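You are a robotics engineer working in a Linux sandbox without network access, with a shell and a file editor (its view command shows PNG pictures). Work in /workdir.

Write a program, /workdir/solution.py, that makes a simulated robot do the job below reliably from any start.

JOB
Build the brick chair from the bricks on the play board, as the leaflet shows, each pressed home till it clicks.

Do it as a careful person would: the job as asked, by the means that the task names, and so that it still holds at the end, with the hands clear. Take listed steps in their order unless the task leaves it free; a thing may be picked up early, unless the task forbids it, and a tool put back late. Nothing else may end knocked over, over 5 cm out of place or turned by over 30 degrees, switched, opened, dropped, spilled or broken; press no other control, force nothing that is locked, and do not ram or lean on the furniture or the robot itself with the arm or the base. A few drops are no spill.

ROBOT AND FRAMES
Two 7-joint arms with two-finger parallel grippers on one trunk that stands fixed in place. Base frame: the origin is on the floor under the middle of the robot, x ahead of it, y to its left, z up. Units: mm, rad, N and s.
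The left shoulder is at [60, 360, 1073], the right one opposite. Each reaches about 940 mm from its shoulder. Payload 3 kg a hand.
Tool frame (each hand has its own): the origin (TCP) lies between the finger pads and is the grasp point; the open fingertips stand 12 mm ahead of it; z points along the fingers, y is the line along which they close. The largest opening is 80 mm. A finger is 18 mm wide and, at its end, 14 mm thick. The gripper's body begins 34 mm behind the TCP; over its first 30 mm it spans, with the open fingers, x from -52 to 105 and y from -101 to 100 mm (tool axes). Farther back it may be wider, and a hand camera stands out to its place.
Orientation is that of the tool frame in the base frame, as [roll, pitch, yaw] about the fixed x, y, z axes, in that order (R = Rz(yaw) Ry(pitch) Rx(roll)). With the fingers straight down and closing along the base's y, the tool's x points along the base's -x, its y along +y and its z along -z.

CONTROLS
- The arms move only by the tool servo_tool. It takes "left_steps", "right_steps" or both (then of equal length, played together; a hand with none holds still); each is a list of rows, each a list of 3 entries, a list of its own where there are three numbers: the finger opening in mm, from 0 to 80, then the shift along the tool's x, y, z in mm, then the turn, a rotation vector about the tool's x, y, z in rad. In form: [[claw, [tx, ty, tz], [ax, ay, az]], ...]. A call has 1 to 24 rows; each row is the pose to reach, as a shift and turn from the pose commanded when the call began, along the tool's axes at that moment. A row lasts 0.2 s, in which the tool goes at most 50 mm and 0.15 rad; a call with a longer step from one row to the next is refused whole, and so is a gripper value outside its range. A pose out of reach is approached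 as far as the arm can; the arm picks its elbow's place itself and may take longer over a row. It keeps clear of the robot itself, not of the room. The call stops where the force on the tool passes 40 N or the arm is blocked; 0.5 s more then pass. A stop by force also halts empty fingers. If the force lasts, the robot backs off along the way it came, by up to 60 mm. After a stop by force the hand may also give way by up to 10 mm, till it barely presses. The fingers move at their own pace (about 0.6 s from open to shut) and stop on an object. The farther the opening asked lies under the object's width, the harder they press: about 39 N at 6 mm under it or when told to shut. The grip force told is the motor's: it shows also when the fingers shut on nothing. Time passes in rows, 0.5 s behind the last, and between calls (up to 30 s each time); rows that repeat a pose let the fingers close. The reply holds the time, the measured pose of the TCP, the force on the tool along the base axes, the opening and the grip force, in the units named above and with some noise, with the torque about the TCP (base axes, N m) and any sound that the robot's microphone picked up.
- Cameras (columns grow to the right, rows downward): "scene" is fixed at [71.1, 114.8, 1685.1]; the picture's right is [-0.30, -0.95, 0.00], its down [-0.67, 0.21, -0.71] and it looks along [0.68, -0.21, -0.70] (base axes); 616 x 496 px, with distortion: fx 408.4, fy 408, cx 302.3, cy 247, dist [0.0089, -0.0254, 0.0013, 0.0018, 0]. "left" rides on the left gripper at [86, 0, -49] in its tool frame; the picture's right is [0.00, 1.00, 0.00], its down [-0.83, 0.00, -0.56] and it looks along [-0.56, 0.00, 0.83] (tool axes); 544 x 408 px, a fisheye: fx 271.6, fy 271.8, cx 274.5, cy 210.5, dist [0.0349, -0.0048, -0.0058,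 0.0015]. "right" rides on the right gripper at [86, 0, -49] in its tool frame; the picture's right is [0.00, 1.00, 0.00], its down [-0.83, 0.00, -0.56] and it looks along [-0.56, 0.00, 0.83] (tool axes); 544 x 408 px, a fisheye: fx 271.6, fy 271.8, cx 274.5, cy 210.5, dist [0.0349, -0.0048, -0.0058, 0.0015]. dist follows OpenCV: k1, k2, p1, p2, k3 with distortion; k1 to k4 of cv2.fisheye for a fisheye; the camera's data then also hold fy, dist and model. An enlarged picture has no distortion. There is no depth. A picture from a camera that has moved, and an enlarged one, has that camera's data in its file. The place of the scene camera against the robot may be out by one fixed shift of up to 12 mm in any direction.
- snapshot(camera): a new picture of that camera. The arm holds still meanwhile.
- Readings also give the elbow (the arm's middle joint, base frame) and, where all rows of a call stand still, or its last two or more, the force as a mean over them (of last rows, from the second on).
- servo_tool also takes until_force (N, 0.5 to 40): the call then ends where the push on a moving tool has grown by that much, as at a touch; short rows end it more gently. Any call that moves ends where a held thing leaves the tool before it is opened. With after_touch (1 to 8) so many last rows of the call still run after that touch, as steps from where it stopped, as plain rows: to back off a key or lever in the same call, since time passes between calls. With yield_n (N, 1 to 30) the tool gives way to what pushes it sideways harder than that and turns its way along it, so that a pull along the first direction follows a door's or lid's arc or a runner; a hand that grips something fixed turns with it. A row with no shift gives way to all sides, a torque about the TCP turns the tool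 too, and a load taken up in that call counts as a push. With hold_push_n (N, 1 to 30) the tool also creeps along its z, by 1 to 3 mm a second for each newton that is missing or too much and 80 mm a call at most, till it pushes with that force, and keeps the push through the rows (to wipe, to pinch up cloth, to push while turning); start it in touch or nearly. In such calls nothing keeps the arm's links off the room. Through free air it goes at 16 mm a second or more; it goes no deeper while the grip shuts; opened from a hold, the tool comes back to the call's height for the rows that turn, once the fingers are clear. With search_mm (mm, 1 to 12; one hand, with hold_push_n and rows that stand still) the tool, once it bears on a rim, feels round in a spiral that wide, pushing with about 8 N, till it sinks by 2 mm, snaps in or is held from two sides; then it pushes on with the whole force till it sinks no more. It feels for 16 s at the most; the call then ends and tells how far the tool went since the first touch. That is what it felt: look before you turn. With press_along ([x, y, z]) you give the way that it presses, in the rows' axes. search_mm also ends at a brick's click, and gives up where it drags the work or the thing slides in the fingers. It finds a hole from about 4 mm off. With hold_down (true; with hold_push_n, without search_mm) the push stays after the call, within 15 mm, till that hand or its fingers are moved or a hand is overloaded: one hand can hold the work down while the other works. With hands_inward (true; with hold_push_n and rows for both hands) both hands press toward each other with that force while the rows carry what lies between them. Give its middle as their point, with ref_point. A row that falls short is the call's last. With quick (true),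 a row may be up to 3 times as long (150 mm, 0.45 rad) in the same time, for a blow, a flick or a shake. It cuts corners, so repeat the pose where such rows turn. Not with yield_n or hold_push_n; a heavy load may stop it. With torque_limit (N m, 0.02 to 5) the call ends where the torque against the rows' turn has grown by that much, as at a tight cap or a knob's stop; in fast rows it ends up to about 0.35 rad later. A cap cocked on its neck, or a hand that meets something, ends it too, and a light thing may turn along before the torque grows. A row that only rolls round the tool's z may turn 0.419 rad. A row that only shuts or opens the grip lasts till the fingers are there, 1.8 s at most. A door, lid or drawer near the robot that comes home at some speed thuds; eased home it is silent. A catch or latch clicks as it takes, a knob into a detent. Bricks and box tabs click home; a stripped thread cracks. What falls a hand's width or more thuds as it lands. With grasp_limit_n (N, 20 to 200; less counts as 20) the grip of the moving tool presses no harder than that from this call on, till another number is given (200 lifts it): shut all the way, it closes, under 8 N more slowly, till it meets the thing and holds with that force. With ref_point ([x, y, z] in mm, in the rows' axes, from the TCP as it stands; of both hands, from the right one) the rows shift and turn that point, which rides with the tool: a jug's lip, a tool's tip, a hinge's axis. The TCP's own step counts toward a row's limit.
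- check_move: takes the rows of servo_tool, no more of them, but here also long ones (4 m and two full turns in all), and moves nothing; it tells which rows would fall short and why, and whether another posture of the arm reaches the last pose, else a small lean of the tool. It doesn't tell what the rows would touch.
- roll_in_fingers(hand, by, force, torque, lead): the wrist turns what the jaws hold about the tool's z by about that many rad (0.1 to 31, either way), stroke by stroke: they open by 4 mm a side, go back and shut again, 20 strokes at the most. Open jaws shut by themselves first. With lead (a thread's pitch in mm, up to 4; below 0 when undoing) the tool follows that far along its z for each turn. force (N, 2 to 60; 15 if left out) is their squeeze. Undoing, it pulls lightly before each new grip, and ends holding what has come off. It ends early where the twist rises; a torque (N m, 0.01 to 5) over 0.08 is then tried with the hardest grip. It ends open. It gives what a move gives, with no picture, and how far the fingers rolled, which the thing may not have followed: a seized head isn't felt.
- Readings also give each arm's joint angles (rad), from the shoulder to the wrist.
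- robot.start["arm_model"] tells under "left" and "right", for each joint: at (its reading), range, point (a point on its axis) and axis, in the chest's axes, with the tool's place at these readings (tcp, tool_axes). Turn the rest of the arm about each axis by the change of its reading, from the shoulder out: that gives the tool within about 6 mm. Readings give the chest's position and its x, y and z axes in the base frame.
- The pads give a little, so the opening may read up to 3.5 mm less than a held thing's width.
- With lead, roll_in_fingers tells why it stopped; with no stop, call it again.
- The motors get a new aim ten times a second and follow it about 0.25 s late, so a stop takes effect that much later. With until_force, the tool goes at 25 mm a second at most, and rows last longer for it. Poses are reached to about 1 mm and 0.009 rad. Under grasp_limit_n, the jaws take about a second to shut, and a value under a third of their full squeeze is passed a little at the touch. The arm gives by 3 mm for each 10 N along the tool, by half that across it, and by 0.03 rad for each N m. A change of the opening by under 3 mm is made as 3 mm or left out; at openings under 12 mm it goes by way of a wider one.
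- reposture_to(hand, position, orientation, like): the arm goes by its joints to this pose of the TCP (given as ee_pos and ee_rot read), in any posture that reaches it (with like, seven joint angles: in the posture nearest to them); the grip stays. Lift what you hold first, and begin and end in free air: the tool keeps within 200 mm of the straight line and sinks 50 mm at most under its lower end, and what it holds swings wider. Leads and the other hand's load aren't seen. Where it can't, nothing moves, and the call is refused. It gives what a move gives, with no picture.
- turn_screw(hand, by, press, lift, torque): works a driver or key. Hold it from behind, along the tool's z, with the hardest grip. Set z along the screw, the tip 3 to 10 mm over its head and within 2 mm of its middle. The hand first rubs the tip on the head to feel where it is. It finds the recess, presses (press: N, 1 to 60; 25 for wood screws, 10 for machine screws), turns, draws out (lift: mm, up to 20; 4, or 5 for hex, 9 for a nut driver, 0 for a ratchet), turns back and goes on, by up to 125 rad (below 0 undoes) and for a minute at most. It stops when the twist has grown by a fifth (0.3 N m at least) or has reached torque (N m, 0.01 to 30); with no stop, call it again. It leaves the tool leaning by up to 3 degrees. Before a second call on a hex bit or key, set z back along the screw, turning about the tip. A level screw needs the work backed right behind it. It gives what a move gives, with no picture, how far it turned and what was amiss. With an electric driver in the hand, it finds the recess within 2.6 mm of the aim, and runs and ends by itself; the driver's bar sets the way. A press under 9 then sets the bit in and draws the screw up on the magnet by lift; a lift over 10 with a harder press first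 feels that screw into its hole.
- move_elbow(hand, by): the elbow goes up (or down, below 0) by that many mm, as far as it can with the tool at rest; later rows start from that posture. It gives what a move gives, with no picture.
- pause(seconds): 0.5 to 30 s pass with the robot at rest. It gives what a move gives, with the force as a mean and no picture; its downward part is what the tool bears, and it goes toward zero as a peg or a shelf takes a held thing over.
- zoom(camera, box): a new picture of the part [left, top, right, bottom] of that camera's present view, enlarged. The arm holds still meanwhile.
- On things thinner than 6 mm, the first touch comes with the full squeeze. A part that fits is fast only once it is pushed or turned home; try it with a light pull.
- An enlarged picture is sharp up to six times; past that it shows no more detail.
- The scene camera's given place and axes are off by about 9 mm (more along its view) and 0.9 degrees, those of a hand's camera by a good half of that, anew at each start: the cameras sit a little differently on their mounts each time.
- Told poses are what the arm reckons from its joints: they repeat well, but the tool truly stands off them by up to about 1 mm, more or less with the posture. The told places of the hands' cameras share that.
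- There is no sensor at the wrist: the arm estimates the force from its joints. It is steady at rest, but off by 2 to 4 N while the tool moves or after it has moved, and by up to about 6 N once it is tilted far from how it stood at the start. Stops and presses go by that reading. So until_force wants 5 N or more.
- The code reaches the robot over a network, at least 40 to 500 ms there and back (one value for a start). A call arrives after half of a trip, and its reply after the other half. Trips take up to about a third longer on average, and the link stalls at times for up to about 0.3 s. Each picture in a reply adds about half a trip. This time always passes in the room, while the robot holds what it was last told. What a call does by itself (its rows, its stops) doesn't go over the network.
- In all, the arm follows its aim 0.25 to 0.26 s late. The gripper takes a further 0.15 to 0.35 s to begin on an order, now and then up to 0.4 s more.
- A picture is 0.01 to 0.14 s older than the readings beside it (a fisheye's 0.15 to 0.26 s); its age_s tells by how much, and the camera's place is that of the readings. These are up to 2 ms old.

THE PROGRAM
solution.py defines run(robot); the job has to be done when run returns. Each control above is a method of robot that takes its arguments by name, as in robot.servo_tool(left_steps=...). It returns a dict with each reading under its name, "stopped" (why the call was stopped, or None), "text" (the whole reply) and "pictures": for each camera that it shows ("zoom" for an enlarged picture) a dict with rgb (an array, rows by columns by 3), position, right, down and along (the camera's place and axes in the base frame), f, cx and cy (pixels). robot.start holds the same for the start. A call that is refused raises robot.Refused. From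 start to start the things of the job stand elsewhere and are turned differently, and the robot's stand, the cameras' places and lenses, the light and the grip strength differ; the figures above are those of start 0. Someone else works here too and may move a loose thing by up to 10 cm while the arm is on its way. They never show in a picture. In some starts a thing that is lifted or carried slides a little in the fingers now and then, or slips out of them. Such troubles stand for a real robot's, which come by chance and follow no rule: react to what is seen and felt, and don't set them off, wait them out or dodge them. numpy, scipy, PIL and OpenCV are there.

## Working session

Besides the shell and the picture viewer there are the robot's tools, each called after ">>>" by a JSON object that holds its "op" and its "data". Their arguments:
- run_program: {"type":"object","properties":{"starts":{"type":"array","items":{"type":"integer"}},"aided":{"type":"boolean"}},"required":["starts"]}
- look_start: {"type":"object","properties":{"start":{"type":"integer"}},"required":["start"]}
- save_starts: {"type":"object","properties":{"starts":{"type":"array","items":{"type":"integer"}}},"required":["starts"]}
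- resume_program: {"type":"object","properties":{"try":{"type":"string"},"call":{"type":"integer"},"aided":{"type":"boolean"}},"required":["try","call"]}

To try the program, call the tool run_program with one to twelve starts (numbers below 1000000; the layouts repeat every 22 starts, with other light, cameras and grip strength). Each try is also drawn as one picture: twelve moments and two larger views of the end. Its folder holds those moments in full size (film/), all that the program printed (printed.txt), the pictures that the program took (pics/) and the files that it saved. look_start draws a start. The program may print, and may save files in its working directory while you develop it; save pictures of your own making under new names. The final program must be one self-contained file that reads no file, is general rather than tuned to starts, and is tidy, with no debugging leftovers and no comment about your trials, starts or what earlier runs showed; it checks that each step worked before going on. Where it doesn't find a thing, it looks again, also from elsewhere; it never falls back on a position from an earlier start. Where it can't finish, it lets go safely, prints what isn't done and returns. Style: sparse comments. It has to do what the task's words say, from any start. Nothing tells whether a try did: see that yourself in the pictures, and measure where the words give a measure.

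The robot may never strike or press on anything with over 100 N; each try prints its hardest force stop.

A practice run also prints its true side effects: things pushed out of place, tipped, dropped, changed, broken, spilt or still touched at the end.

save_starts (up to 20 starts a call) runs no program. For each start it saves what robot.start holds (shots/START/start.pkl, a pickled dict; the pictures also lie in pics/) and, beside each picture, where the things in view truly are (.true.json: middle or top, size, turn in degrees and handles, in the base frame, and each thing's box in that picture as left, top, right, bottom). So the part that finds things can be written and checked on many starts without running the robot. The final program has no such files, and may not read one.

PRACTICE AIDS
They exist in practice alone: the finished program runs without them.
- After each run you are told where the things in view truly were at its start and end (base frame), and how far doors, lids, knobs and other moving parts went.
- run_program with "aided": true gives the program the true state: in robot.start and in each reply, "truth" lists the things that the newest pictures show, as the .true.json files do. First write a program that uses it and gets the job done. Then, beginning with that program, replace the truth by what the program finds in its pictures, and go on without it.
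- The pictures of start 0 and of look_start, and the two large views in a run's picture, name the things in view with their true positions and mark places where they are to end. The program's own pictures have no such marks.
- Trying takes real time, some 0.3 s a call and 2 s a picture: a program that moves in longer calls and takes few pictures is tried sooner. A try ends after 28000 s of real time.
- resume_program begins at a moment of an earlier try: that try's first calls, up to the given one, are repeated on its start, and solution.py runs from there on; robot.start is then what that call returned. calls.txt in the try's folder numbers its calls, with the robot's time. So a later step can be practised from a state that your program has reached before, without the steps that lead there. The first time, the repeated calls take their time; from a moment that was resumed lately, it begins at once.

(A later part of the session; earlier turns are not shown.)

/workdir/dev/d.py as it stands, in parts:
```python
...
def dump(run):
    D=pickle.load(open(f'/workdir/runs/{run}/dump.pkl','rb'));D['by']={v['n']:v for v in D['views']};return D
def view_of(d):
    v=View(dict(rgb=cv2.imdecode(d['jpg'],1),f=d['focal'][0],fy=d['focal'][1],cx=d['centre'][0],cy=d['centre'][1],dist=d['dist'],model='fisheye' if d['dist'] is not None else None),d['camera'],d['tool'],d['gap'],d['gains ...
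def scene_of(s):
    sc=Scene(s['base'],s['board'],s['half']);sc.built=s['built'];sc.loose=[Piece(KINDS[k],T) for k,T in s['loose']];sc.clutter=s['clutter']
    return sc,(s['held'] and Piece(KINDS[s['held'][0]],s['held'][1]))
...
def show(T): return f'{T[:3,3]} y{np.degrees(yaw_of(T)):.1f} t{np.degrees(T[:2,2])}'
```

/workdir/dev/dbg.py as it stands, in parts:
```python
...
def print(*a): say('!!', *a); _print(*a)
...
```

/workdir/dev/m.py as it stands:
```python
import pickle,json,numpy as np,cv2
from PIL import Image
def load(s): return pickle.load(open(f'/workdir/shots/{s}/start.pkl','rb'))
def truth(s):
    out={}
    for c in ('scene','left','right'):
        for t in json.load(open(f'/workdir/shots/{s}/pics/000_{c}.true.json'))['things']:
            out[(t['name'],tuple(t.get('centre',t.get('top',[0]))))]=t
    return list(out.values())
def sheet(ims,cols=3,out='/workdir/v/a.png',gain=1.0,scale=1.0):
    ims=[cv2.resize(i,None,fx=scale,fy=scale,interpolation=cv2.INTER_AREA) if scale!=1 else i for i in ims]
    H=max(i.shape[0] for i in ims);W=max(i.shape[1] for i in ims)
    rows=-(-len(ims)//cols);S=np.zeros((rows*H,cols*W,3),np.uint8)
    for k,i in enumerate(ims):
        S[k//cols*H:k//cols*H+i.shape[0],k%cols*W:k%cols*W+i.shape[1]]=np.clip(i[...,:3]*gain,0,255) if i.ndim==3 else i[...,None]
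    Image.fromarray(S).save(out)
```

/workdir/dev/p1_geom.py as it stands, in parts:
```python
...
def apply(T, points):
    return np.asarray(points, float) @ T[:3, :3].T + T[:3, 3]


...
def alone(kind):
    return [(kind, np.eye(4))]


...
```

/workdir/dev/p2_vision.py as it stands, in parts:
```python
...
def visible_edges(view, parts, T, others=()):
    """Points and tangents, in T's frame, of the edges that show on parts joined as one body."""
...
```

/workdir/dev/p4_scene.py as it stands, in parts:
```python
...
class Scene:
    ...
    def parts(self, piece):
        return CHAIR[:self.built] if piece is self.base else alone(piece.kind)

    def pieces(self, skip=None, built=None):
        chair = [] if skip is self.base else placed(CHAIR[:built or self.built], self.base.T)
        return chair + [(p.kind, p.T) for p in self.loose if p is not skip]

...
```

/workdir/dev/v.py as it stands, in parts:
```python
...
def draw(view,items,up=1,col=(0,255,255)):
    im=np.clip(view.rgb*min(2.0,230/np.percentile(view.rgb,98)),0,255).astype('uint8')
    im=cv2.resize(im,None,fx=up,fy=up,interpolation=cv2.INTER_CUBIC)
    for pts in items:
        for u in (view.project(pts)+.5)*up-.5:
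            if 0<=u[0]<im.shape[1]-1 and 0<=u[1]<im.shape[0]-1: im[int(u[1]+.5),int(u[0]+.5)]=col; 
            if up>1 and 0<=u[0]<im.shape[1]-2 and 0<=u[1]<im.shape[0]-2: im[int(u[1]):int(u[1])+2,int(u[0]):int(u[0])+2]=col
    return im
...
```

```bash
cd /workdir/dev; cat p2_vision.py; cat d.py ed.py f.sh t17.py t19.py t20.py
```

```text
# ---------------------------------------------------------------- pictures

def camera_pose(picture):
    T = np.eye(4)
    axes = np.array([picture["right"], picture["down"], picture["along"]], float).T
    T[:3, :3] = Rotation.from_matrix(axes).as_matrix()
    T[:3, 3] = picture["position"]
    return T


class View:
    """A picture with its lens and the pose of its camera."""

    def __init__(self, picture, camera, tool=None, gap=80.0, gains=1.0):
        self.rgb = np.asarray(picture["rgb"], np.float32) * np.float32(gains)
        self.focal = np.array([picture["f"], picture.get("fy", picture["f"])], float)
        self.centre = np.array([picture["cx"], picture["cy"]], float)
        self.dist = picture["dist"] if picture.get("model") == "fisheye" else None
        self.size = np.array(self.rgb.shape[1::-1])
        self.camera, self.tool, self.gap = camera, tool, gap
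        self._edges = {}

    @property
    def eye(self):
        return self.camera[:3, 3]

    def project(self, points):
        p = apply(inv(self.camera), points)
        if self.dist is None:
            return p[..., :2] / np.maximum(p[..., 2:], 1e-3) * self.focal + self.centre
        r = np.maximum(norm(p[..., :2]), 1e-9)
        angle = np.minimum(np.arctan2(r, p[..., 2]), 1.7)
        bent = angle * np.polyval([*self.dist[::-1], 1], angle ** 2)
        return p[..., :2] * (bent / r)[..., None] * self.focal + self.centre

    def rays(self, pixels):
        q = (np.asarray(pixels, float) - self.centre) / self.focal
        if self.dist is None:
            return unit(np.concatenate([q, np.ones_like(q[..., :1])], -1)) @ self.camera[:3, :3].T
        angle = bent = norm(q)
        for _ in range(6):
            angle = bent / np.polyval([*self.dist[::-1], 1], angle ** 2)
        ray = np.concatenate([unit(q) * np.sin(angle)[..., None], np.cos(angle)[..., None]], -1)
        return ray @ self.camera[:3, :3].T

    def at_height(self, pixels, z):
        ray = self.rays(pixels)
        return self.eye + ray * ((z - self.eye[2]) / np.minimum(ray[..., 2], -1e-3))[..., None]

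    def inside(self, pixels, border=3):
        ok = np.all((pixels > border) & (pixels < self.size - 1 - border), axis=-1)
        if self.dist is not None:
            ok &= norm((pixels - self.centre) / self.focal) < 1.03
        return ok

    def scale(self, point):
        """Pixels to the millimetre at a point."""
        a, b = self.project([point, point + self.camera[:3, 0]])
        return norm(b - a)

    def edges(self, blur):
        """Colour gradients as doubled-angle vectors, so that an edge's sign plays no part."""
        if blur not in self._edges:
            image = cv2.GaussianBlur(np.sqrt(self.rgb + 8), (0, 0), blur)
            gx, gy = (cv2.Sobel(image, -1, *d, ksize=3, scale=blur / 8) for d in ((1, 0), (0, 1)))
            self._edges[blur] = np.dstack([(gx * gx - gy * gy).sum(2), 2 * (gx * gy).sum(2)])
        return self._edges[blur]

    def clear(self, points, pieces=()):
        """Which points are in the picture and hidden neither by the hand nor by the given pieces."""
        seen = self.inside(self.project(points))
        if self.tool is not None:
            back = inv(self.tool)
            for box in finger_shadows(self.gap):
                seen &= ~crosses_box(apply(back, points), apply(back, self.eye), box)
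        for kind, T in pieces:
            back = inv(T)
            seen &= ~crosses_piece(apply(back, points), apply(back, self.eye), kind, 0.8)
        return seen


def sample(image, pixels):
    pixels = np.asarray(pixels, np.float32)
    grid = pixels.reshape(-1, 1, 2) if pixels.ndim < 3 else pixels
    values = cv2.remap(image, grid, None, cv2.INTER_LINEAR, borderMode=cv2.BORDER_REPLICATE)
    return values.reshape(pixels.shape[:-1] + image.shape[2:])


def finger_shadows(gap):
    boxes = [np.array([[-34, -104, -110], [34, 104, -35.0]])]
    for (y0, y1, z0, z1) in ((0.8, 16, -9, 13), (6, 23, -20, -8), (12, 29, -50, -19)):
        box = np.array([[-11.5, gap / 2 + y0, z0], [11.5, gap / 2 + y1, z1]])
        boxes += [box, np.sort(box * [1, -1, 1], axis=0)]
    return boxes


# Hue in degrees, saturation, and brightness against the board.
COLOURS = {"green": ((100, 170), (0.25, 1), (0.12, 9)), "yellow": ((27.5, 50), (0.45, 1), (0.5, 9)),
           "orange": ((11, 27.5), (0.63, 1), (0.55, 9)), "red": ((-20, 10), (0.5, 1), (0.3, 9)),
           "brown": ((12, 32), (0.24, 0.75), (0.16, 0.62))}


def has_colour(rgb, colour, white=None):
    hsv = cv2.cvtColor(np.float32(rgb).reshape(-1, 1, 3), cv2.COLOR_RGB2HSV).reshape(np.shape(rgb))
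    values = [wrap(hsv[..., 0], 360), hsv[..., 1]] + ([hsv[..., 2] / white] if white else [])
    return np.all([(low <= v) & (v <= high) for v, (low, high) in zip(values, COLOURS[colour])], axis=0)


def colour_share(view, parts, T, white=None, others=()):
    """Share of a body's outline that shows the right colour; None where too little of it is in sight."""
    pieces, right = placed(parts, T), []
    for k, (kind, P) in enumerate(pieces):
        points = apply(P, surface(bounds(kind, False) + [[2.5], [-2.5]], 4))
        points = points[view.clear(points, [*others, *pieces[:k], *pieces[k + 1:]])]
        if len(points):
            right.extend(has_colour(sample(view.rgb, view.project(points)), kind.colour, white))
    return np.mean(right) if len(right) > 40 else None


# ---------------------------------------------------------------- fitting edge models

@lru_cache(None)
def piece_edges(kind, step=1.6, around=16):
    c = corners(bounds(kind, False))
    parts = [segment(a, b, step) for a, b in itertools.combinations(c, 2) if np.sum(a != b) == 1]
    for x, y in studs(kind):
        top = np.array([x, y, kind.height + STUD_H])
        parts += [circle(top, HOLE_R, around), circle(top, STUD_R, around),
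                  circle(top - STUD_H * UP, STUD_R, around)]
    return tuple(np.vstack(p) for p in zip(*parts))


def visible_edges(view, parts, T, others=()):
    """Points and tangents, in T's frame, of the edges that show on parts joined as one body."""
    found = []
    for k, (kind, slot) in enumerate(parts):
        points, tangents = piece_edges(kind)
        seen = np.flatnonzero(~crosses_piece(points, apply(inv(T @ slot), view.eye), kind, -0.05))
        seen = seen[view.clear(apply(T @ slot, points[seen]), [*others, *placed(parts[:k] + parts[k + 1:], T)])]
        found.append((apply(slot, points[seen]), tangents[seen] @ slot[:3, :3].T))
    return tuple(np.vstack(f) for f in zip(*found))


def normals_in(view, points, tangents):
    pixels = view.project(points)
    along = unit(view.project(points + 0.1 * tangents) - pixels)
    return pixels, np.stack([-along[..., 1], along[..., 0]], -1)


def doubled(normals):
    x, y = normals[..., 0], normals[..., 1]
    return np.stack([x * x - y * y, 2 * x * y], -1)


def edge_candidates(view, pixels, normals, reach):
    """Offsets and strengths of the picture's edges along each normal."""
    offsets = np.arange(-np.ceil(reach) - 1, np.ceil(reach) + 2)
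    field = sample(view.edges(1.0), pixels[:, None] + offsets[:, None] * normals[:, None])
    g = np.sqrt(np.maximum((field * doubled(normals)[:, None]).sum(-1), 0))
    a, b, c = g[:, :-2], g[:, 1:-1], g[:, 2:]
    peak = (b >= a) & (b > c)
    place = offsets[1:-1] + np.where(peak, 0.5 * (a - c) / np.minimum(a - 2 * b + c, -1e-6), 0)
    return place, peak * b * b / (b * b + 0.02)


def fit_edges(models, T, reach, prior=None):
    """Moves pose T till its edges lie on the pictures' edges.

    models lists (view, points, tangents) in T's frame; reach is the doubt in mm;
    prior is (pose, six deviations along its axes). Returns the pose and a score from 0 to 1.
    """
    score, floor = 0.0, 0.22
    for width in (reach, max(reach / 2.5, floor), floor):
        jac, place, strength, scale = [], [], [], []
        for view, points, tangents in models:
            if len(points) < 10:
                continue
            px = view.scale(apply(T, points.mean(0)))
            pixels, normals = normals_in(view, apply(T, points), tangents @ T[:3, :3].T)
            nudges = [pose(d[:3], d[3:]) for d in np.eye(6) * 1e-4]
            jac.append(np.stack([((view.project(apply(T @ d, points)) - pixels) * normals).sum(1)
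                                 for d in nudges], 1) / 1e-4 / px)
            where, how = edge_candidates(view, pixels, normals, 2.5 * width * px + 1)
            best = np.argsort(-how * np.exp(-(where / (3 * width * px + 2)) ** 2), axis=1)[:, :4]
            place.append(np.take_along_axis(where, best, 1) / px)
            strength.append(np.take_along_axis(how, best, 1))
            scale.append(np.full(len(points), px))
        if not jac:
            return T, 0.0
        jac, place, strength, scale = (np.concatenate(v) for v in (jac, place, strength, scale))
        step = np.zeros(6)
        for spread in np.geomspace(width, max(width / 2.5, floor), 10):
            sigma = np.maximum(spread, 0.6 / scale)
            match = strength * np.exp(-0.5 * ((place - (jac @ step)[:, None]) / sigma[:, None]) ** 2)
            total = match.sum(1) + 1e-9
            weight = total / (total + 0.3) / sigma ** 2 / 20
            H = jac.T @ (jac * weight[:, None]) + np.diag([1e-3] * 3 + [1.0] * 3)
            g = jac.T @ (weight * (match * place).sum(1) / total)
            if prior is not None:
                off, firmness = inv(T) @ prior[0], np.asarray(prior[1], float) ** -2
                H, g = H + np.diag(firmness), g + firmness * np.r_[off[:3, 3], turn_of(off)]
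            step = np.linalg.solve(H, g)
        T, score = T @ pose(step[:3], step[3:]), match.max(1).mean()
    return T, score


def fit_body(view, parts, poses, window, others=(), edges=None, doubt=(9, 9, 9, 0.1, 0.1, 0.1)):
    """The pose of a body, sought within window mm of the given poses, and the fit's score."""
    def fit(T, reach):
        return fit_edges([(view, *visible_edges(view, parts, T, others))], T, reach, (T, doubt))

    def merit(found):
        return found[1] + 0.5 * (colour_share(view, parts, found[0], others=others) or 0)

    edges = edges or visible_edges(view, parts, poses[0], others)
    if len(edges[0]) < 40:
        return poses[0], 0.0
    sparse = [e[::len(e) // 500 + 1] for e in edges]
    fits = [fit(T, 1.5) for T in match_poses(view, [(T, *sparse) for T in poses], window, 2)]
    best = fit(max(fits, key=lambda f: f[1])[0], 0.8)
    # Studs repeat, so a fit may sit a whole stud off.
    steps = [side * PITCH * np.eye(3)[k] for k, n in enumerate(parts[0][0][2:4]) if n > 2 for side in (1, -1)]
    for _ in range(4 if steps else 0):
        rival = max((fit(best[0] @ pose(step), 0.8) for step in steps), key=merit)
        if merit(rival) < merit(best) + 0.01:
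            break
        best = rival
    return best


def match_poses(view, models, window, keep=5):
    """Slides each (pose, points, tangents) over the picture by up to window mm; returns the best poses."""
    anchor = apply(models[0][0], models[0][1].mean(0))
    px = view.scale(anchor)
    shrink = min(1.0, 1.3 / px)
    field = view.edges(round(max(1.0, 0.3 * px), 1))
    field = cv2.resize(field / (norm(field)[..., None] + 0.03), None, fx=shrink, fy=shrink, interpolation=cv2.INTER_AREA)
    field = cv2.GaussianBlur(field, (0, 0), 0.8)
    w = int(np.ceil(window * px * shrink))
    padded = np.pad(field[..., 0] - 1j * field[..., 1], w + 1).astype(np.complex64)
    windows = np.lib.stride_tricks.sliding_window_view(padded, (2 * w + 1, 2 * w + 1))
    found = []
    for T, points, tangents in models:
        pixels, normals = normals_in(view, apply(T, points), tangents @ T[:3, :3].T)
        x, y = np.clip(np.rint((pixels + 0.5) * shrink + 0.5).astype(int), 0, np.array(windows.shape[1::-1]) - 1).T
        wanted = (doubled(normals) @ [1, 1j]).astype(np.complex64)
        score = (wanted @ windows[y, x].reshape(len(x), -1)).real.reshape(2 * w + 1, -1) / len(x)
        for _ in range(2):
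            row, col = np.unravel_index(score.argmax(), score.shape)
            found.append((score[row, col], T, apply(T, points.mean(0)), np.array([col - w, row - w]) / shrink))
            score[max(row - 8, 0):row + 9, max(col - 8, 0):col + 9] = -1
    best = []
    for _, T, centre, slide in sorted(found, key=lambda f: -f[0])[:60]:
        ray = view.rays(view.project(centre) + slide)
        T = shifted(T, view.eye + ray * norm(centre - view.eye) - centre)
        if all(norm(T[:3, 3] - P[:3, 3]) > 3 or norm(turn_of(inv(P) @ T)) > 0.2 for P in best):
            best.append(T)
            if len(best) == keep:
                break
    return best


# ---------------------------------------------------------------- camera calibration on the fingers

# Straight edges of one shut finger, and the front edge of the gripper's body, in the tool frame.
FINGER_EDGES = np.array([
    [8.3, 11.9, 7.90, 8.3, 3.4, 7.90], [8.9, 8.15, 7.5, 8.9, 8.1, -6.5], [8.8, 12.9, 7.1, 8.8, 13.0, -6.5],
    [8.1, 6.72, -8.2, -8.8, 6.78, -8.15], [-8.8, 6.2, -7.48, -8.8, 3.3, -7.48],
    [8.85, 14.33, -8.2, 10.35, 22.88, -23.38], [9.05, 6.57, -8.06, 10.25, 15.46, -23.38],
    [-8.4, 6.55, -7.8, -9.3, 12.62, -18.4], [10.4, 23.45, -24.3, 10.4, 23.48, -32.2],
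    [10.5, 15.9, -25.2, 10.5, 15.9, -32.1], [10.55, 14.4, -24.72, 10.55, 11.4, -24.72]]).reshape(-1, 2, 3)
BODY_EDGE = ((14.6, -30, -35.98), (14.6, 30, -35.98))


def hand_edges(gap):
    points, tangents = (np.vstack(p) for p in zip(*(segment(a, b, 0.7) for a, b in FINGER_EDGES)))
    points = points + [0, gap / 2, 0]
    body = segment(*BODY_EDGE, 1.0)
    return np.vstack([points, points * [1, -1, 1], body[0]]), np.vstack([tangents, tangents * [1, -1, 1], body[1]])


def fit_mount(views):
    """From views set at the told mount (tool frame): the true mount and the fit's score."""
    def fit(T, *options):
        models = []
        for view in views:
            points, tangents = hand_edges(view.gap)
            seen = view.inside(view.project(apply(T, points)))
            models.append((view, points[seen], tangents[seen]))
        return fit_edges(models, T, *options)

    first, told = views[0], views[0].camera
    tries = [(pose(first.eye * s), *hand_edges(first.gap)) for s in np.arange(-0.18, 0.19, 0.015)]
    fits = [fit(T, 2.0, (np.eye(4), [8] * 3 + [0.008] * 3)) for T in match_poses(first, tries, 16)]
    T, score = fit(max(fits, key=lambda f: f[1])[0], 0.8)
    return inv(T) @ told, score
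from v import *
import re
def dump(run):
    D=pickle.load(open(f'/workdir/runs/{run}/dump.pkl','rb'));D['by']={v['n']:v for v in D['views']};return D
def view_of(d):
    v=View(dict(rgb=cv2.imdecode(d['jpg'],1),f=d['focal'][0],fy=d['focal'][1],cx=d['centre'][0],cy=d['centre'][1],dist=d['dist'],model='fisheye' if d['dist'] is not None else None),d['camera'],d['tool'],d['gap'],d['gains']);return v
def scene_of(s):
    sc=Scene(s['base'],s['board'],s['half']);sc.built=s['built'];sc.loose=[Piece(KINDS[k],T) for k,T in s['loose']];sc.clutter=s['clutter']
    return sc,(s['held'] and Piece(KINDS[s['held'][0]],s['held'][1]))
class R0:
    Refused=ValueError
    def __init__(s,n): s.start=load(n%22)
def arms_of(n): r=R0(n);return [Arm(r,'left'),Arm(r,'right')]
def show(T): return f'{T[:3,3]} y{np.degrees(yaw_of(T)):.1f} t{np.degrees(T[:2,2])}'
def sub(p,a,b,n=1):
    p='/workdir/dev/'+p;s=open(p).read();assert s.count(a)>=1,(p,a);assert n==0 or s.count(a)==n,(p,a,s.count(a));open(p,'w').write(s.replace(a,b))
def between(p,a,b,new):
    p='/workdir/dev/'+p;s=open(p).read();i=s.index(a);j=s.index(b,i) if b else len(s);open(p,'w').write(s[:i]+new+s[j:])
#!/bin/sh
sed -n "$2,$3p" /workdir/runs/$1/log.txt | sed 's/rows [0-9]* err \[[^]]*\] [0-9]*//; s/the commanded pose.*//; s/{.until_force.: /uf/; s/ tw .* j7 [-0-9.]*//; s/  */ /g; s/servo //' | cut -c1-${4:-170}
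from d import *
def top(sc,held=None,tools=(),size=520,span=800,c=(620,0)):
    im=np.full((size,size,3),60,np.uint8);k=size/span
    px=lambda p:np.int32(np.c_[size/2-(p[:,1]-c[1])*k,size/2-(p[:,0]-c[0])*k])
    h=sc.half;cv2.fillConvexPoly(im,px(apply(sc.board,[(-h[0],-h[1],0),(h[0],-h[1],0),(h[0],h[1],0),(-h[0],h[1],0)])),(220,220,220))
    for p,z in zip(px(sc.clutter),sc.clutter[:,2]): cv2.circle(im,tuple(map(int,p)),1,(0,min(255,int(z-780)),255),-1)
    C=dict(green=(0,150,0),yellow=(230,200,0),orange=(255,120,0),red=(220,0,0),brown=(110,60,20))
    for kind,T in sorted(sc.pieces(),key=lambda p:p[1][2,3]):
        P=cv2.convexHull(px(apply(T,corners(bounds(kind,False)))));cv2.fillConvexPoly(im,P,C[kind.colour]);cv2.polylines(im,[P],True,(0,0,0))
    for T in tools:
        cv2.polylines(im,[px(apply(T,[(0,-20,0),(0,20,0),(0,0,0),(40,0,0)]))],False,(255,0,255))
    return im
if __name__=='__main__':
    ims=[]
    for run in sys.argv[1:]:
        D=dump(run);sc,held=scene_of(D['state']);ims.append(top(sc))
        ims.append(np.array(Image.open(sorted(glob.glob(f'/workdir/runs/{run}/film/*'))[-1]).convert('RGB')))
    sheet(ims,4 if len(ims)>4 else 2,scale=0.8)
from d import *
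class Stop(Exception): pass
def builder(n,state):
    b=Builder(R0(n));b.scene,b.held=scene_of(state)
    def approach(g,plan): print('APPROACH',g.piece.kind.name,show(g.piece.T),g.arm.side,round(g.cost),g.opening,g.direct,np.degrees(lean_of(g.tool)));raise Stop
    def travel(T): print('TRAVEL',show(T),np.degrees(lean_of(T)));raise Stop
    b.approach=approach;b.travel=travel
    s0=b.slide
    def slide(p,*a): print('slide',p.kind.name);return s0(p,*a)
    b.slide=slide
    return b
if __name__=='__main__':
  for n,k in ((7,None),(13,None),(6,627),(18,None),(15,None)):
    D=dump(f'014_start{n}');st=D['by'][k]['state'] if k else D['state']
    if n==6: st=[v for v in D['views'] if v['n']>=627][0]['state'];st['held']=(st['held'][0],inv(D['by'][627]['tool'])@pose([786.03,147.38,825.66],[-0.245,0.36,0])@flat((0,0,0),.5))
    if n==15: st=[v for v in D['views'] if v['state'] and v['state']['built']==5 and not v['state']['held']][0]['state']
    b=builder(n,st);t=time.time()
    if n==13: b.scene.clutter=b.scene.clutter[box_distance(apply(inv(b.scene.base.T),b.scene.clutter),bounds(BASE))>40]
    if n==6: b.arm.tool=D['by'][627]['tool'];b.held.T=between_pads(b.held.T)
    try: b.advance()
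    except Stop: pass
    except Trouble as e: print('T',e)
    print(n,round(time.time()-t,1))
from t19 import *
from t17 import top
D=dump('014_start7');sc,_=scene_of(D['state']);arms=arms_of(7)
p=[p for p in sc.loose if p.kind is LEG][0];print(show(p.T))
print([t for t in truth(7) if 'leaf' in t['name'] or 'brown' in t['name']])
c=sc.clutter;d=norm((c-p.T[:3,3])[:,:2]);print(c[np.argsort(d)[:12]],np.sort(d)[:12])
space=Space(sc,sc.pieces(p));sp2=Space(sc,[])
local,cost,plain=grasp_table(LEG)
for arm in arms:
    tools=p.T@local;sp=arm.prospect(tools);ok=(sp>5)&(norm(lean_of(tools))<.8);print(arm.side,ok.sum())
    R=[]
    for k in np.flatnonzero(ok):
        f=fit_fingers(sc,p,tools[k]);
        if f: R.append((space.room(arm,f[0],f[1]+6),sp2.room(arm,f[0],f[1]+6),cost[k],f[1],*np.degrees(lean_of(f[0]))[:2]))
    R=np.array(R);print(len(R));print(R[np.argsort(-R[:,0])[:6]] if len(R) else '')
print(fingertip_hold(sc,arms,p,top_points(LEG)))
v=view_of(D['by'][204]);ims=[top(sc,size=600,span=400,c=(768,168)),draw(v,[apply(p.T,piece_edges(LEG)[0])])]
f=[v for v in D['views'] if v['dist'] is not None and v['side']=='left'];ims.append(draw(view_of(f[-1]),[c[d<150]]))
sheet(ims,3)
```

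```bash
cd /workdir/dev; grep -n "built 9" ../runs/015_start48/log.txt | head -12; n=$(grep -n "> press_home \[built 9" ../runs/015_start48/log.txt | head -1 | cut -d: -f1); ./f.sh 015_start48 $((n-14)) $((n+75)) 190
```

```text
327:> pick [built 9, cpu 43] G(yellow 2x2 brick [563.64 160.83 789.11] y73.3 t[-0.36  0.04] left cost 8 open 46 direct True lean [-0.04 -0.36] spare 263) 
335:> mount [built 9, cpu 43]
340:> press_home [built 9, cpu 45] [560.22 -86.41 852.64] y42.6 t[-0.3  -0.27]
365:> finish_part [built 9, cpu 45] False
387:> search [built 9, cpu 47]
400:> pick [built 9, cpu 52] G(yellow 2x2 brick [ 774.96 -157.7   788.41] y16.4 t[-0.22  0.37] right cost 6 open 46 direct True lean [-0.37 -0.22] spare 62) 
408:> mount [built 9, cpu 52]
413:> press_home [built 9, cpu 53] [568.64 -87.49 852.33] y-136.5 t[0.12 0.17]
421:> finish_part [built 9, cpu 53] 
ASTRAY 8 0.1
> pick [built 9, cpu 43] G(yellow 2x2 brick [563.64 160.83 789.11] y73.3 t[-0.36 0.04] left cost 8 open 46 direct True lean [-0.04 -0.36] spare 263) 
 #355 l t507.0 [563.6 160.7 856.4] F[-1.2 -2.1 -1.9] g50.0 
 fit #357 locate yellow 2x2 brick+0 w10 s=0.87 [565.36 161.39 789.29] y73.5 t[-0.22 -0.05] d[1.72 0.56 0.18]
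 #359 l t510.7 [564.9 161.9 838. ] F[-0.7 -0.5 -2.5] g46.0 
 #360 l t513.1 [565.5 161.7 807.6] F[ 0.6 -0.3 -0.8] g46.0 uf9} 
 #361 l t515.1 [565.6 161.7 807.9] F[ 0.7 -0.3 -0.3] g31.0 
 #362 l t516.8 [565.3 162. 848.2] F[-0.6 -1.1 -2.8] g31.0 
 fit #364 measure_held yellow 2x2 brick+0 w4 s=0.78 [565.09 161.76 829.87] y-16.5 t[0.07 0.15] d[0.02 0.08 0.3 ]
> mount [built 9, cpu 43]
 #366 l t524.2 [564.9 -87.2 880.8] F[-0.3 -0.6 -1.6] g31.0 
 fit #368 measure_held yellow 2x2 brick+0 w4 s=0.81 [563.81 -86.35 862.73] y-137.5 t[-0.17 -0.45] d[0.07 0.12 0.05]
 fit #370 locate green base plate+8 w10 s=0.65 [574.66 -29.66 789.8 ] y42.5 t[-0.07 -0.21] d[-3.27 1.67 0.07]
 AIM [-0.56 0.07 -0. ] -0
> press_home [built 9, cpu 45] [560.22 -86.41 852.64] y42.6 t[-0.3 -0.27]
 #372 l t531.4 [560.8 -86.4 859.1] F[-0.8 -1.9 -3. ] g31.0 REL [ 0.53 -0.42 6.46] rot [-2. 5. -2.] uf10} 
 #373 l t532.6 [560.9 -86.5 859.3] F[-0.8 -1.8 -3.1] g31.0 REL [ 0.53 -0.56 6.66] rot [-2. 5. -1.] 
 #374 l t533.9 [559.9 -86.4 859.5] F[-0.2 -1.4 -2.9] g31.0 REL [-0.14 0.19 6.86] rot [-2. 5. -1.] 
 #375 l t535.2 [560.4 -86.6 856.6] F[-2.2 -0.5 1.1] g31.0 REL [ 0.1 -0.33 3.96] rot [-4. 5. -1.] 
 #376 l t536.4 [560. -86.9 858.4] F[-0.6 -0.4 -3.5] g31.0 REL [-0.4 -0.24 5.76] rot [-2. 5. -1.] 
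 #377 l t537.7 [559.2 -86.3 859.7] F[-0.2 0.5 -3.7] g31.0 REL [-0.58 0.74 7.06] rot [-2. 5. -1.] 
 #378 l t538.9 [559.5 -86.6 858.3] F[-0.2 0.2 -2.3] g31.0 REL [-0.57 0.31 5.66] rot [-2. 5. -1.] 
 #379 l t540.2 [560.1 -86.9 856.7] F[-0.9 1.6 0.5] g31.0 REL [-0.33 -0.35 4.06] rot [-4. 5. -1.] 
 #380 l t541.5 [559.9 -86.8 859.4] F[-0.6 0.4 -4.7] g31.0 REL [-0.41 -0.1 6.76] rot [-2. 5. -2.] 
 #381 l t542.7 [560.1 -85.7 859.5] F[-0.3 0.7 -4.7] g31.0 REL [0.48 0.57 6.86] rot [-2. 5. -1.] 
 #382 l t544.0 [561. -86. 859.3] F[-0.4 0.8 -4.3] g31.0 REL [ 0.94 -0.26 6.66] rot [-2. 5. -1.] 
 #383 l t545.2 [561.3 -86.3 856.5] F[-0.5 0.3 1.1] g31.0 REL [ 0.96 -0.76 3.86] rot [-6. 5. 0.] 
 #384 l t546.5 [561.1 -86.2 858.7] F[ 0.1 -0.6 -3.7] g31.0 REL [ 0.88 -0.47 6.06] rot [-2. 5. -1.] 
 #385 l t547.8 [559.4 -86.1 859.7] F[ 0.1 -0.3 -3.5] g31.0 REL [-0.3 0.75 7.06] rot [-2. 5. -1.] 
 #386 l t549.0 [560. -86.3 856.4] F[-2.3 1.7 2.3] g31.0 REL [0. 0.14 3.76] rot [-5. 5. 0.] 
 #387 l t550.3 [560.5 -86.8 856.4] F[-2.8 3.3 6.8] g31.0 REL [ 0.03 -0.6 3.76] rot [-7. 5. -2.] 
 #388 l t551.6 [560.4 -86.9 856.7] F[-3.9 4. 10.6] g31.0 REL [-0.11 -0.61 4.06] rot [-7. 5. -2.] 
 #389 l t552.8 [560.5 -87. 856.6] F[-5.3 3.8 15.8] g31.0 REL [-0.1 -0.78 3.96] rot [-9. 5. -2.] 
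 #390 l t554.1 [560.8 -87.3 856.6] F[-6.9 5.2 21.3] g31.0 REL [-0.08 -1.21 3.96] rot [-9. 5. -2.] 
 #391 l t555.3 [561.1 -87.7 856.5] F[-6.6 6.3 26.5] g31.0 REL [-0.13 -1.71 3.86] rot [-9. 5. -2.] 
 #392 l t556.6 [561.3 -87.9 851.2] F[-3.8 2.5 21.9] g31.2 REL [-0.14 -1.99 -1.44] rot [-9. 4. 0.] 
 #393 l t557.8 [561.5 -88.1 851.1] F[-5. 3.9 25.6] g31.2 REL [-0.13 -2.31 -1.54] rot [-11. 4. 0.] 
 #394 l t559.3 [561.9 -88.1 848.7] F[ 1. -1.2 -2.5] g31.4 REL [ 0.19 -2.62 -3.94] rot [-13. 5. 0.] stopped in row 2 (left hand): the force on the tool passed its limit at 40 N (the readings 
PRESS 9 -3.9 23
> finish_part [built 9, cpu 45] False
 #395 l t560.6 [561.5 -88.3 848.7] F[ 0.8 -1.1 -2.3] g31.4 
 #396 l t562.0 [562.6 -88.6 848.7] F[ 0.5 -1.7 -1.8] g35.3 
 #397 l t563.9 [563. -89.5 898. ] F[ 1.2 -0.4 -1. ] g35.3 
 fit #399 locate green base plate+9 w10 s=0.59 [575.9 -32.04 789.82] y43.2 t[-0.07 -0.25] d[-0.66 -0.57 0.02]
 fit #399 astray yellow 2x2 brick+0 w4 s=0.65 [560.65 -87.54 838.2 ] y43.1 t[-0. 0.6] d[-2.15 0.88 3.84]
ASTRAY 9 4.9
> tap [built 10, cpu 46] [-48. -32. 68.4]
 #401 l t570.1 [562.9 -87.9 890.1] F[-1.1 -1.1 -0.9] g0.0 
 #402 l t573.1 [562. -88.1 873.1] F[-0.1 -1.5 -0.2] g0.0 uf6} stopped in row 11 (left hand): the force on the tool changed by as much as was asked; 
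 #403 l t574.3 [562.3 -88.4 873.1] F[-1.4 -0.3 5. ] g0.0 
 #404 l t575.6 [563. -88.8 873.2] F[-2.1 0.9 8.7] g0.0 
 #405 l t576.9 [563.2 -88.8 873.1] F[-3.1 1.4 14. ] g0.0 
 #406 l t578.1 [563.3 -89. 873. ] F[-4.5 2.7 19.4] g0.0 
 #407 l t579.4 [563.5 -89.2 873. ] F[-5.6 3.8 23.1] g0.0 
 #408 l t580.6 [563.7 -89.5 872.9] F[-6.9 5.2 28.4] g0.0 
 #409 l t582.7 [564.3 -89.4 922.7] F[-0.4 -0.7 -5.5] g0.0 
 #410 l t584.4 [564.3 -89.3 923.2] F[ 0.8 0.1 -3. ] g59.7 
 fit #412 locate green base plate+9 w10 s=0.65 [578.83 -34.64 789.64] y43.8 t[ 0.2 -0.31] d[ 2.93 -2.61 -0.18]
 fit #412 astray yellow 2x2 brick+0 w4 s=0.68 [564.24 -89.72 838.24] y43.2 t[-0.19 0.22] d[-2.2 1.47 4.06]
ASTRAY 9 5.3
!! Trying again: the yellow 2x2 brick is not home
> search [built 9, cpu 47]
 #413 l t588.5 [565.5 -89.5 923.3] F[ 0.2 0.1 -2.1] g59.7 
 #415 l t591.5 [ 539.3 -4.5 1007.4] F[-1.4 -1. -2.1] g79.6 
 fit #418 locate green base plate+8 w10 s=0.70 [581.36 -33.92 789.48] y43.8 t[ 0.09 -0.07] d[ 2.53 0.73 -0.17]
 #420 l t597.4 [ 698.4 -33.5 1054.7] F[-0.8 -0.1 -2.3] g79.6 
 #423 l t601.3 [ 505. 158.4 1062.1] F[-0.5 -0.6 -0.7] g79.6 
 #426 l t604.3 [ 380.5 129.7 1005.3] F[-0.2 0.7 -0.7] g79.6 
 #429 l t608.0 [556.6 284. 999.7] F[ 0.2 -2.6 -1. ] g79.6 
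 #432 l t611.2 [ 708.1 158.6 1005.2] F[-1.6 -1.1 -2.4] g79.6 
 #435 l t614.2 [727.9 58.7 987.7] F[-1.4 -0.4 -2.1] g79.6 
 #438 l t620.0 [ 329.2 480.5 1178.8] F[-0.4 0.5 -0.8] g79.6 
 #440 r t623.8 [ 650. -199.7 979.4] F[ 1.3 -1.1 -1.4] g79.4 
 #443 r t627.3 [517.1 -71.1 999.6] F[-1.2 -2.5 0.1] g79.4 
> pick [built 9, cpu 52] G(yellow 2x2 brick [ 774.96 -157.7 788.41] y16.4 t[-0.22 0.37] right cost 6 open 46 direct True lean [-0.37 -0.22] spare 62) 
 #446 r t631.9 [ 774.3 -158.4 855.6] F[ 1.1 0.4 -1.4] g49.6 
 fit #448 locate yellow 2x2 brick+0 w10 s=0.90 [ 775.85 -155.89 789.47] y16.1 t[-0.01 0.07] d[0.89 1.81 1.06]
 #450 r t635.6 [ 776. -155.1 838.4] F[ 0.9 -1.2 -1.7] g45.4 
 #451 r t638.1 [ 776. -155.2 807.7] F[ 1. -0.8 -1. ] g45.4 uf9} 
 #452 r t640.0 [ 775.8 -155.8 807.5] F[ 0.7 -1.3 -0.7] g31.2 
 #453 r t641.7 [ 776.5 -154.9 847.8] F[ 1.6 -0.1 -0.5] g31.2 
 fit #455 measure_held yellow 2x2 brick+0 w4 s=0.83 [ 776.5 -155.29 829.44] y16.3 t[-0.06 -0. ] d[-0.06 -0.02 -0.24]
> mount [built 9, cpu 52]
 #457 r t647.1 [568. -90.8 879.9] F[ 1.5 -0.1 -2.3] g31.2 
 fit #459 measure_held yellow 2x2 brick+0 w4 s=0.78 [568.16 -90.72 861.94] y43.5 t[ 0.23 -0.29] d[-0.13 -0.04 0.05]
 fit #461 locate green base plate+8 w10 s=0.61 [580.89 -31.64 789.35] y43.5 t[ 0.03 -0.05] d[-0.47 2.27 -0.13]
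 AIM [-0.58 -0.01 -0. ] -0
> press_home [built 9, cpu 53] [568.64 -87.49 852.33] y-136.5 t[0.12 0.17]
 #463 r t654.5 [568.6 -87.4 857.7] F[ 0.1 -0.5 -0.2] g31.2 REL [-0.09 -0.09 5.37] rot [ 0. -3. -2.] uf10} 
 #464 r t655.8 [568. -87.9 859.5] F[ 0.3 -0.7 -0.5] g31.2 REL [ 0.69 -0.14 7.17] rot [ 0. -3. -2.] 
```

```bash
cd /workdir/dev; cat v.py | head -30; cat > t21.py <<'E'
from d import *
run=sys.argv[1];D=dump(run);ims=[]
for n in map(int,sys.argv[2:]):
    d=D['by'][n];v=view_of(d)
    nx=[w for w in D['views'] if w['n']>n][0]
    sc,held=scene_of(d['state'])
    others=sc.pieces(sc.base)+([(held.kind,v.tool@held.T)] if held else [])
    P=[apply(sc.base.T,visible_edges(v,sc.parts(sc.base),sc.base.T,others)[0])]
    if held: P.append(apply(v.tool@held.T,visible_edges(v,alone(held.kind),v.tool@held.T)[0]))
    ims.append(draw(v,P));ims.append(draw(v,[]))
    print(n,show(sc.base.T),[ (t['name'],t.get('middle'),t.get('turn')) for t in d['truth'] if 'base' in t['name']])
sheet(ims,2)
E
OMP_NUM_THREADS=1 python3 t21.py 015_start48 371 399
```

```text
import sys,pickle,json,glob,time
from PIL import Image
for f in sorted(glob.glob('/workdir/dev/p[0-9]_*.py')): exec(compile(open(f).read(),f,'exec'))
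from m import sheet,truth,load
np.set_printoptions(precision=2,suppress=True,linewidth=200)
def kind_of(t):
    return [k for k in KINDS if k.colour in t['name'] and sorted([k.nx*16,k.ny*16])==sorted(t['size'][:2]) and abs(k.height+4.2-t['size'][2])<2][0]
def true_pose(t):
    k=kind_of(t); y=np.radians(t['yaw'])+(np.pi/2 if k is BASE else 0)
    return flat(np.array(t['centre'])-[0,0,(k.height+STUD_H)/2],y)
def draw(view,items,up=1,col=(0,255,255)):
    im=np.clip(view.rgb*min(2.0,230/np.percentile(view.rgb,98)),0,255).astype('uint8')
    im=cv2.resize(im,None,fx=up,fy=up,interpolation=cv2.INTER_CUBIC)
    for pts in items:
        for u in (view.project(pts)+.5)*up-.5:
            if 0<=u[0]<im.shape[1]-1 and 0<=u[1]<im.shape[0]-1: im[int(u[1]+.5),int(u[0]+.5)]=col; 
            if up>1 and 0<=u[0]<im.shape[1]-2 and 0<=u[1]<im.shape[0]-2: im[int(u[1]):int(u[1])+2,int(u[0]):int(u[0])+2]=col
    return im
def hyps(view,kind,c,tilts=((0,0),),n=None):
    out=[]
    per=np.pi/2 if kind.nx==kind.ny else np.pi
    for a,b in tilts:
        for y in np.arange(0,per,1.6/(kind.nx*8)):
            T=pose(c)@flat((0,0,0),y)@pose(turn=(a,b,0))@pose((0,0,-kind.height/2))
            out.append((T,*visible_edges(view,kind,T,step=3,around=8)))
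    return out
371 [574.66 -29.66 789.8 ] y42.5 t[-0.07 -0.21] [('green base plate', None, None)]
399 [576.56 -31.46 789.8 ] y42.5 t[-0.07 -0.21] [('green base plate', None, None)]
```

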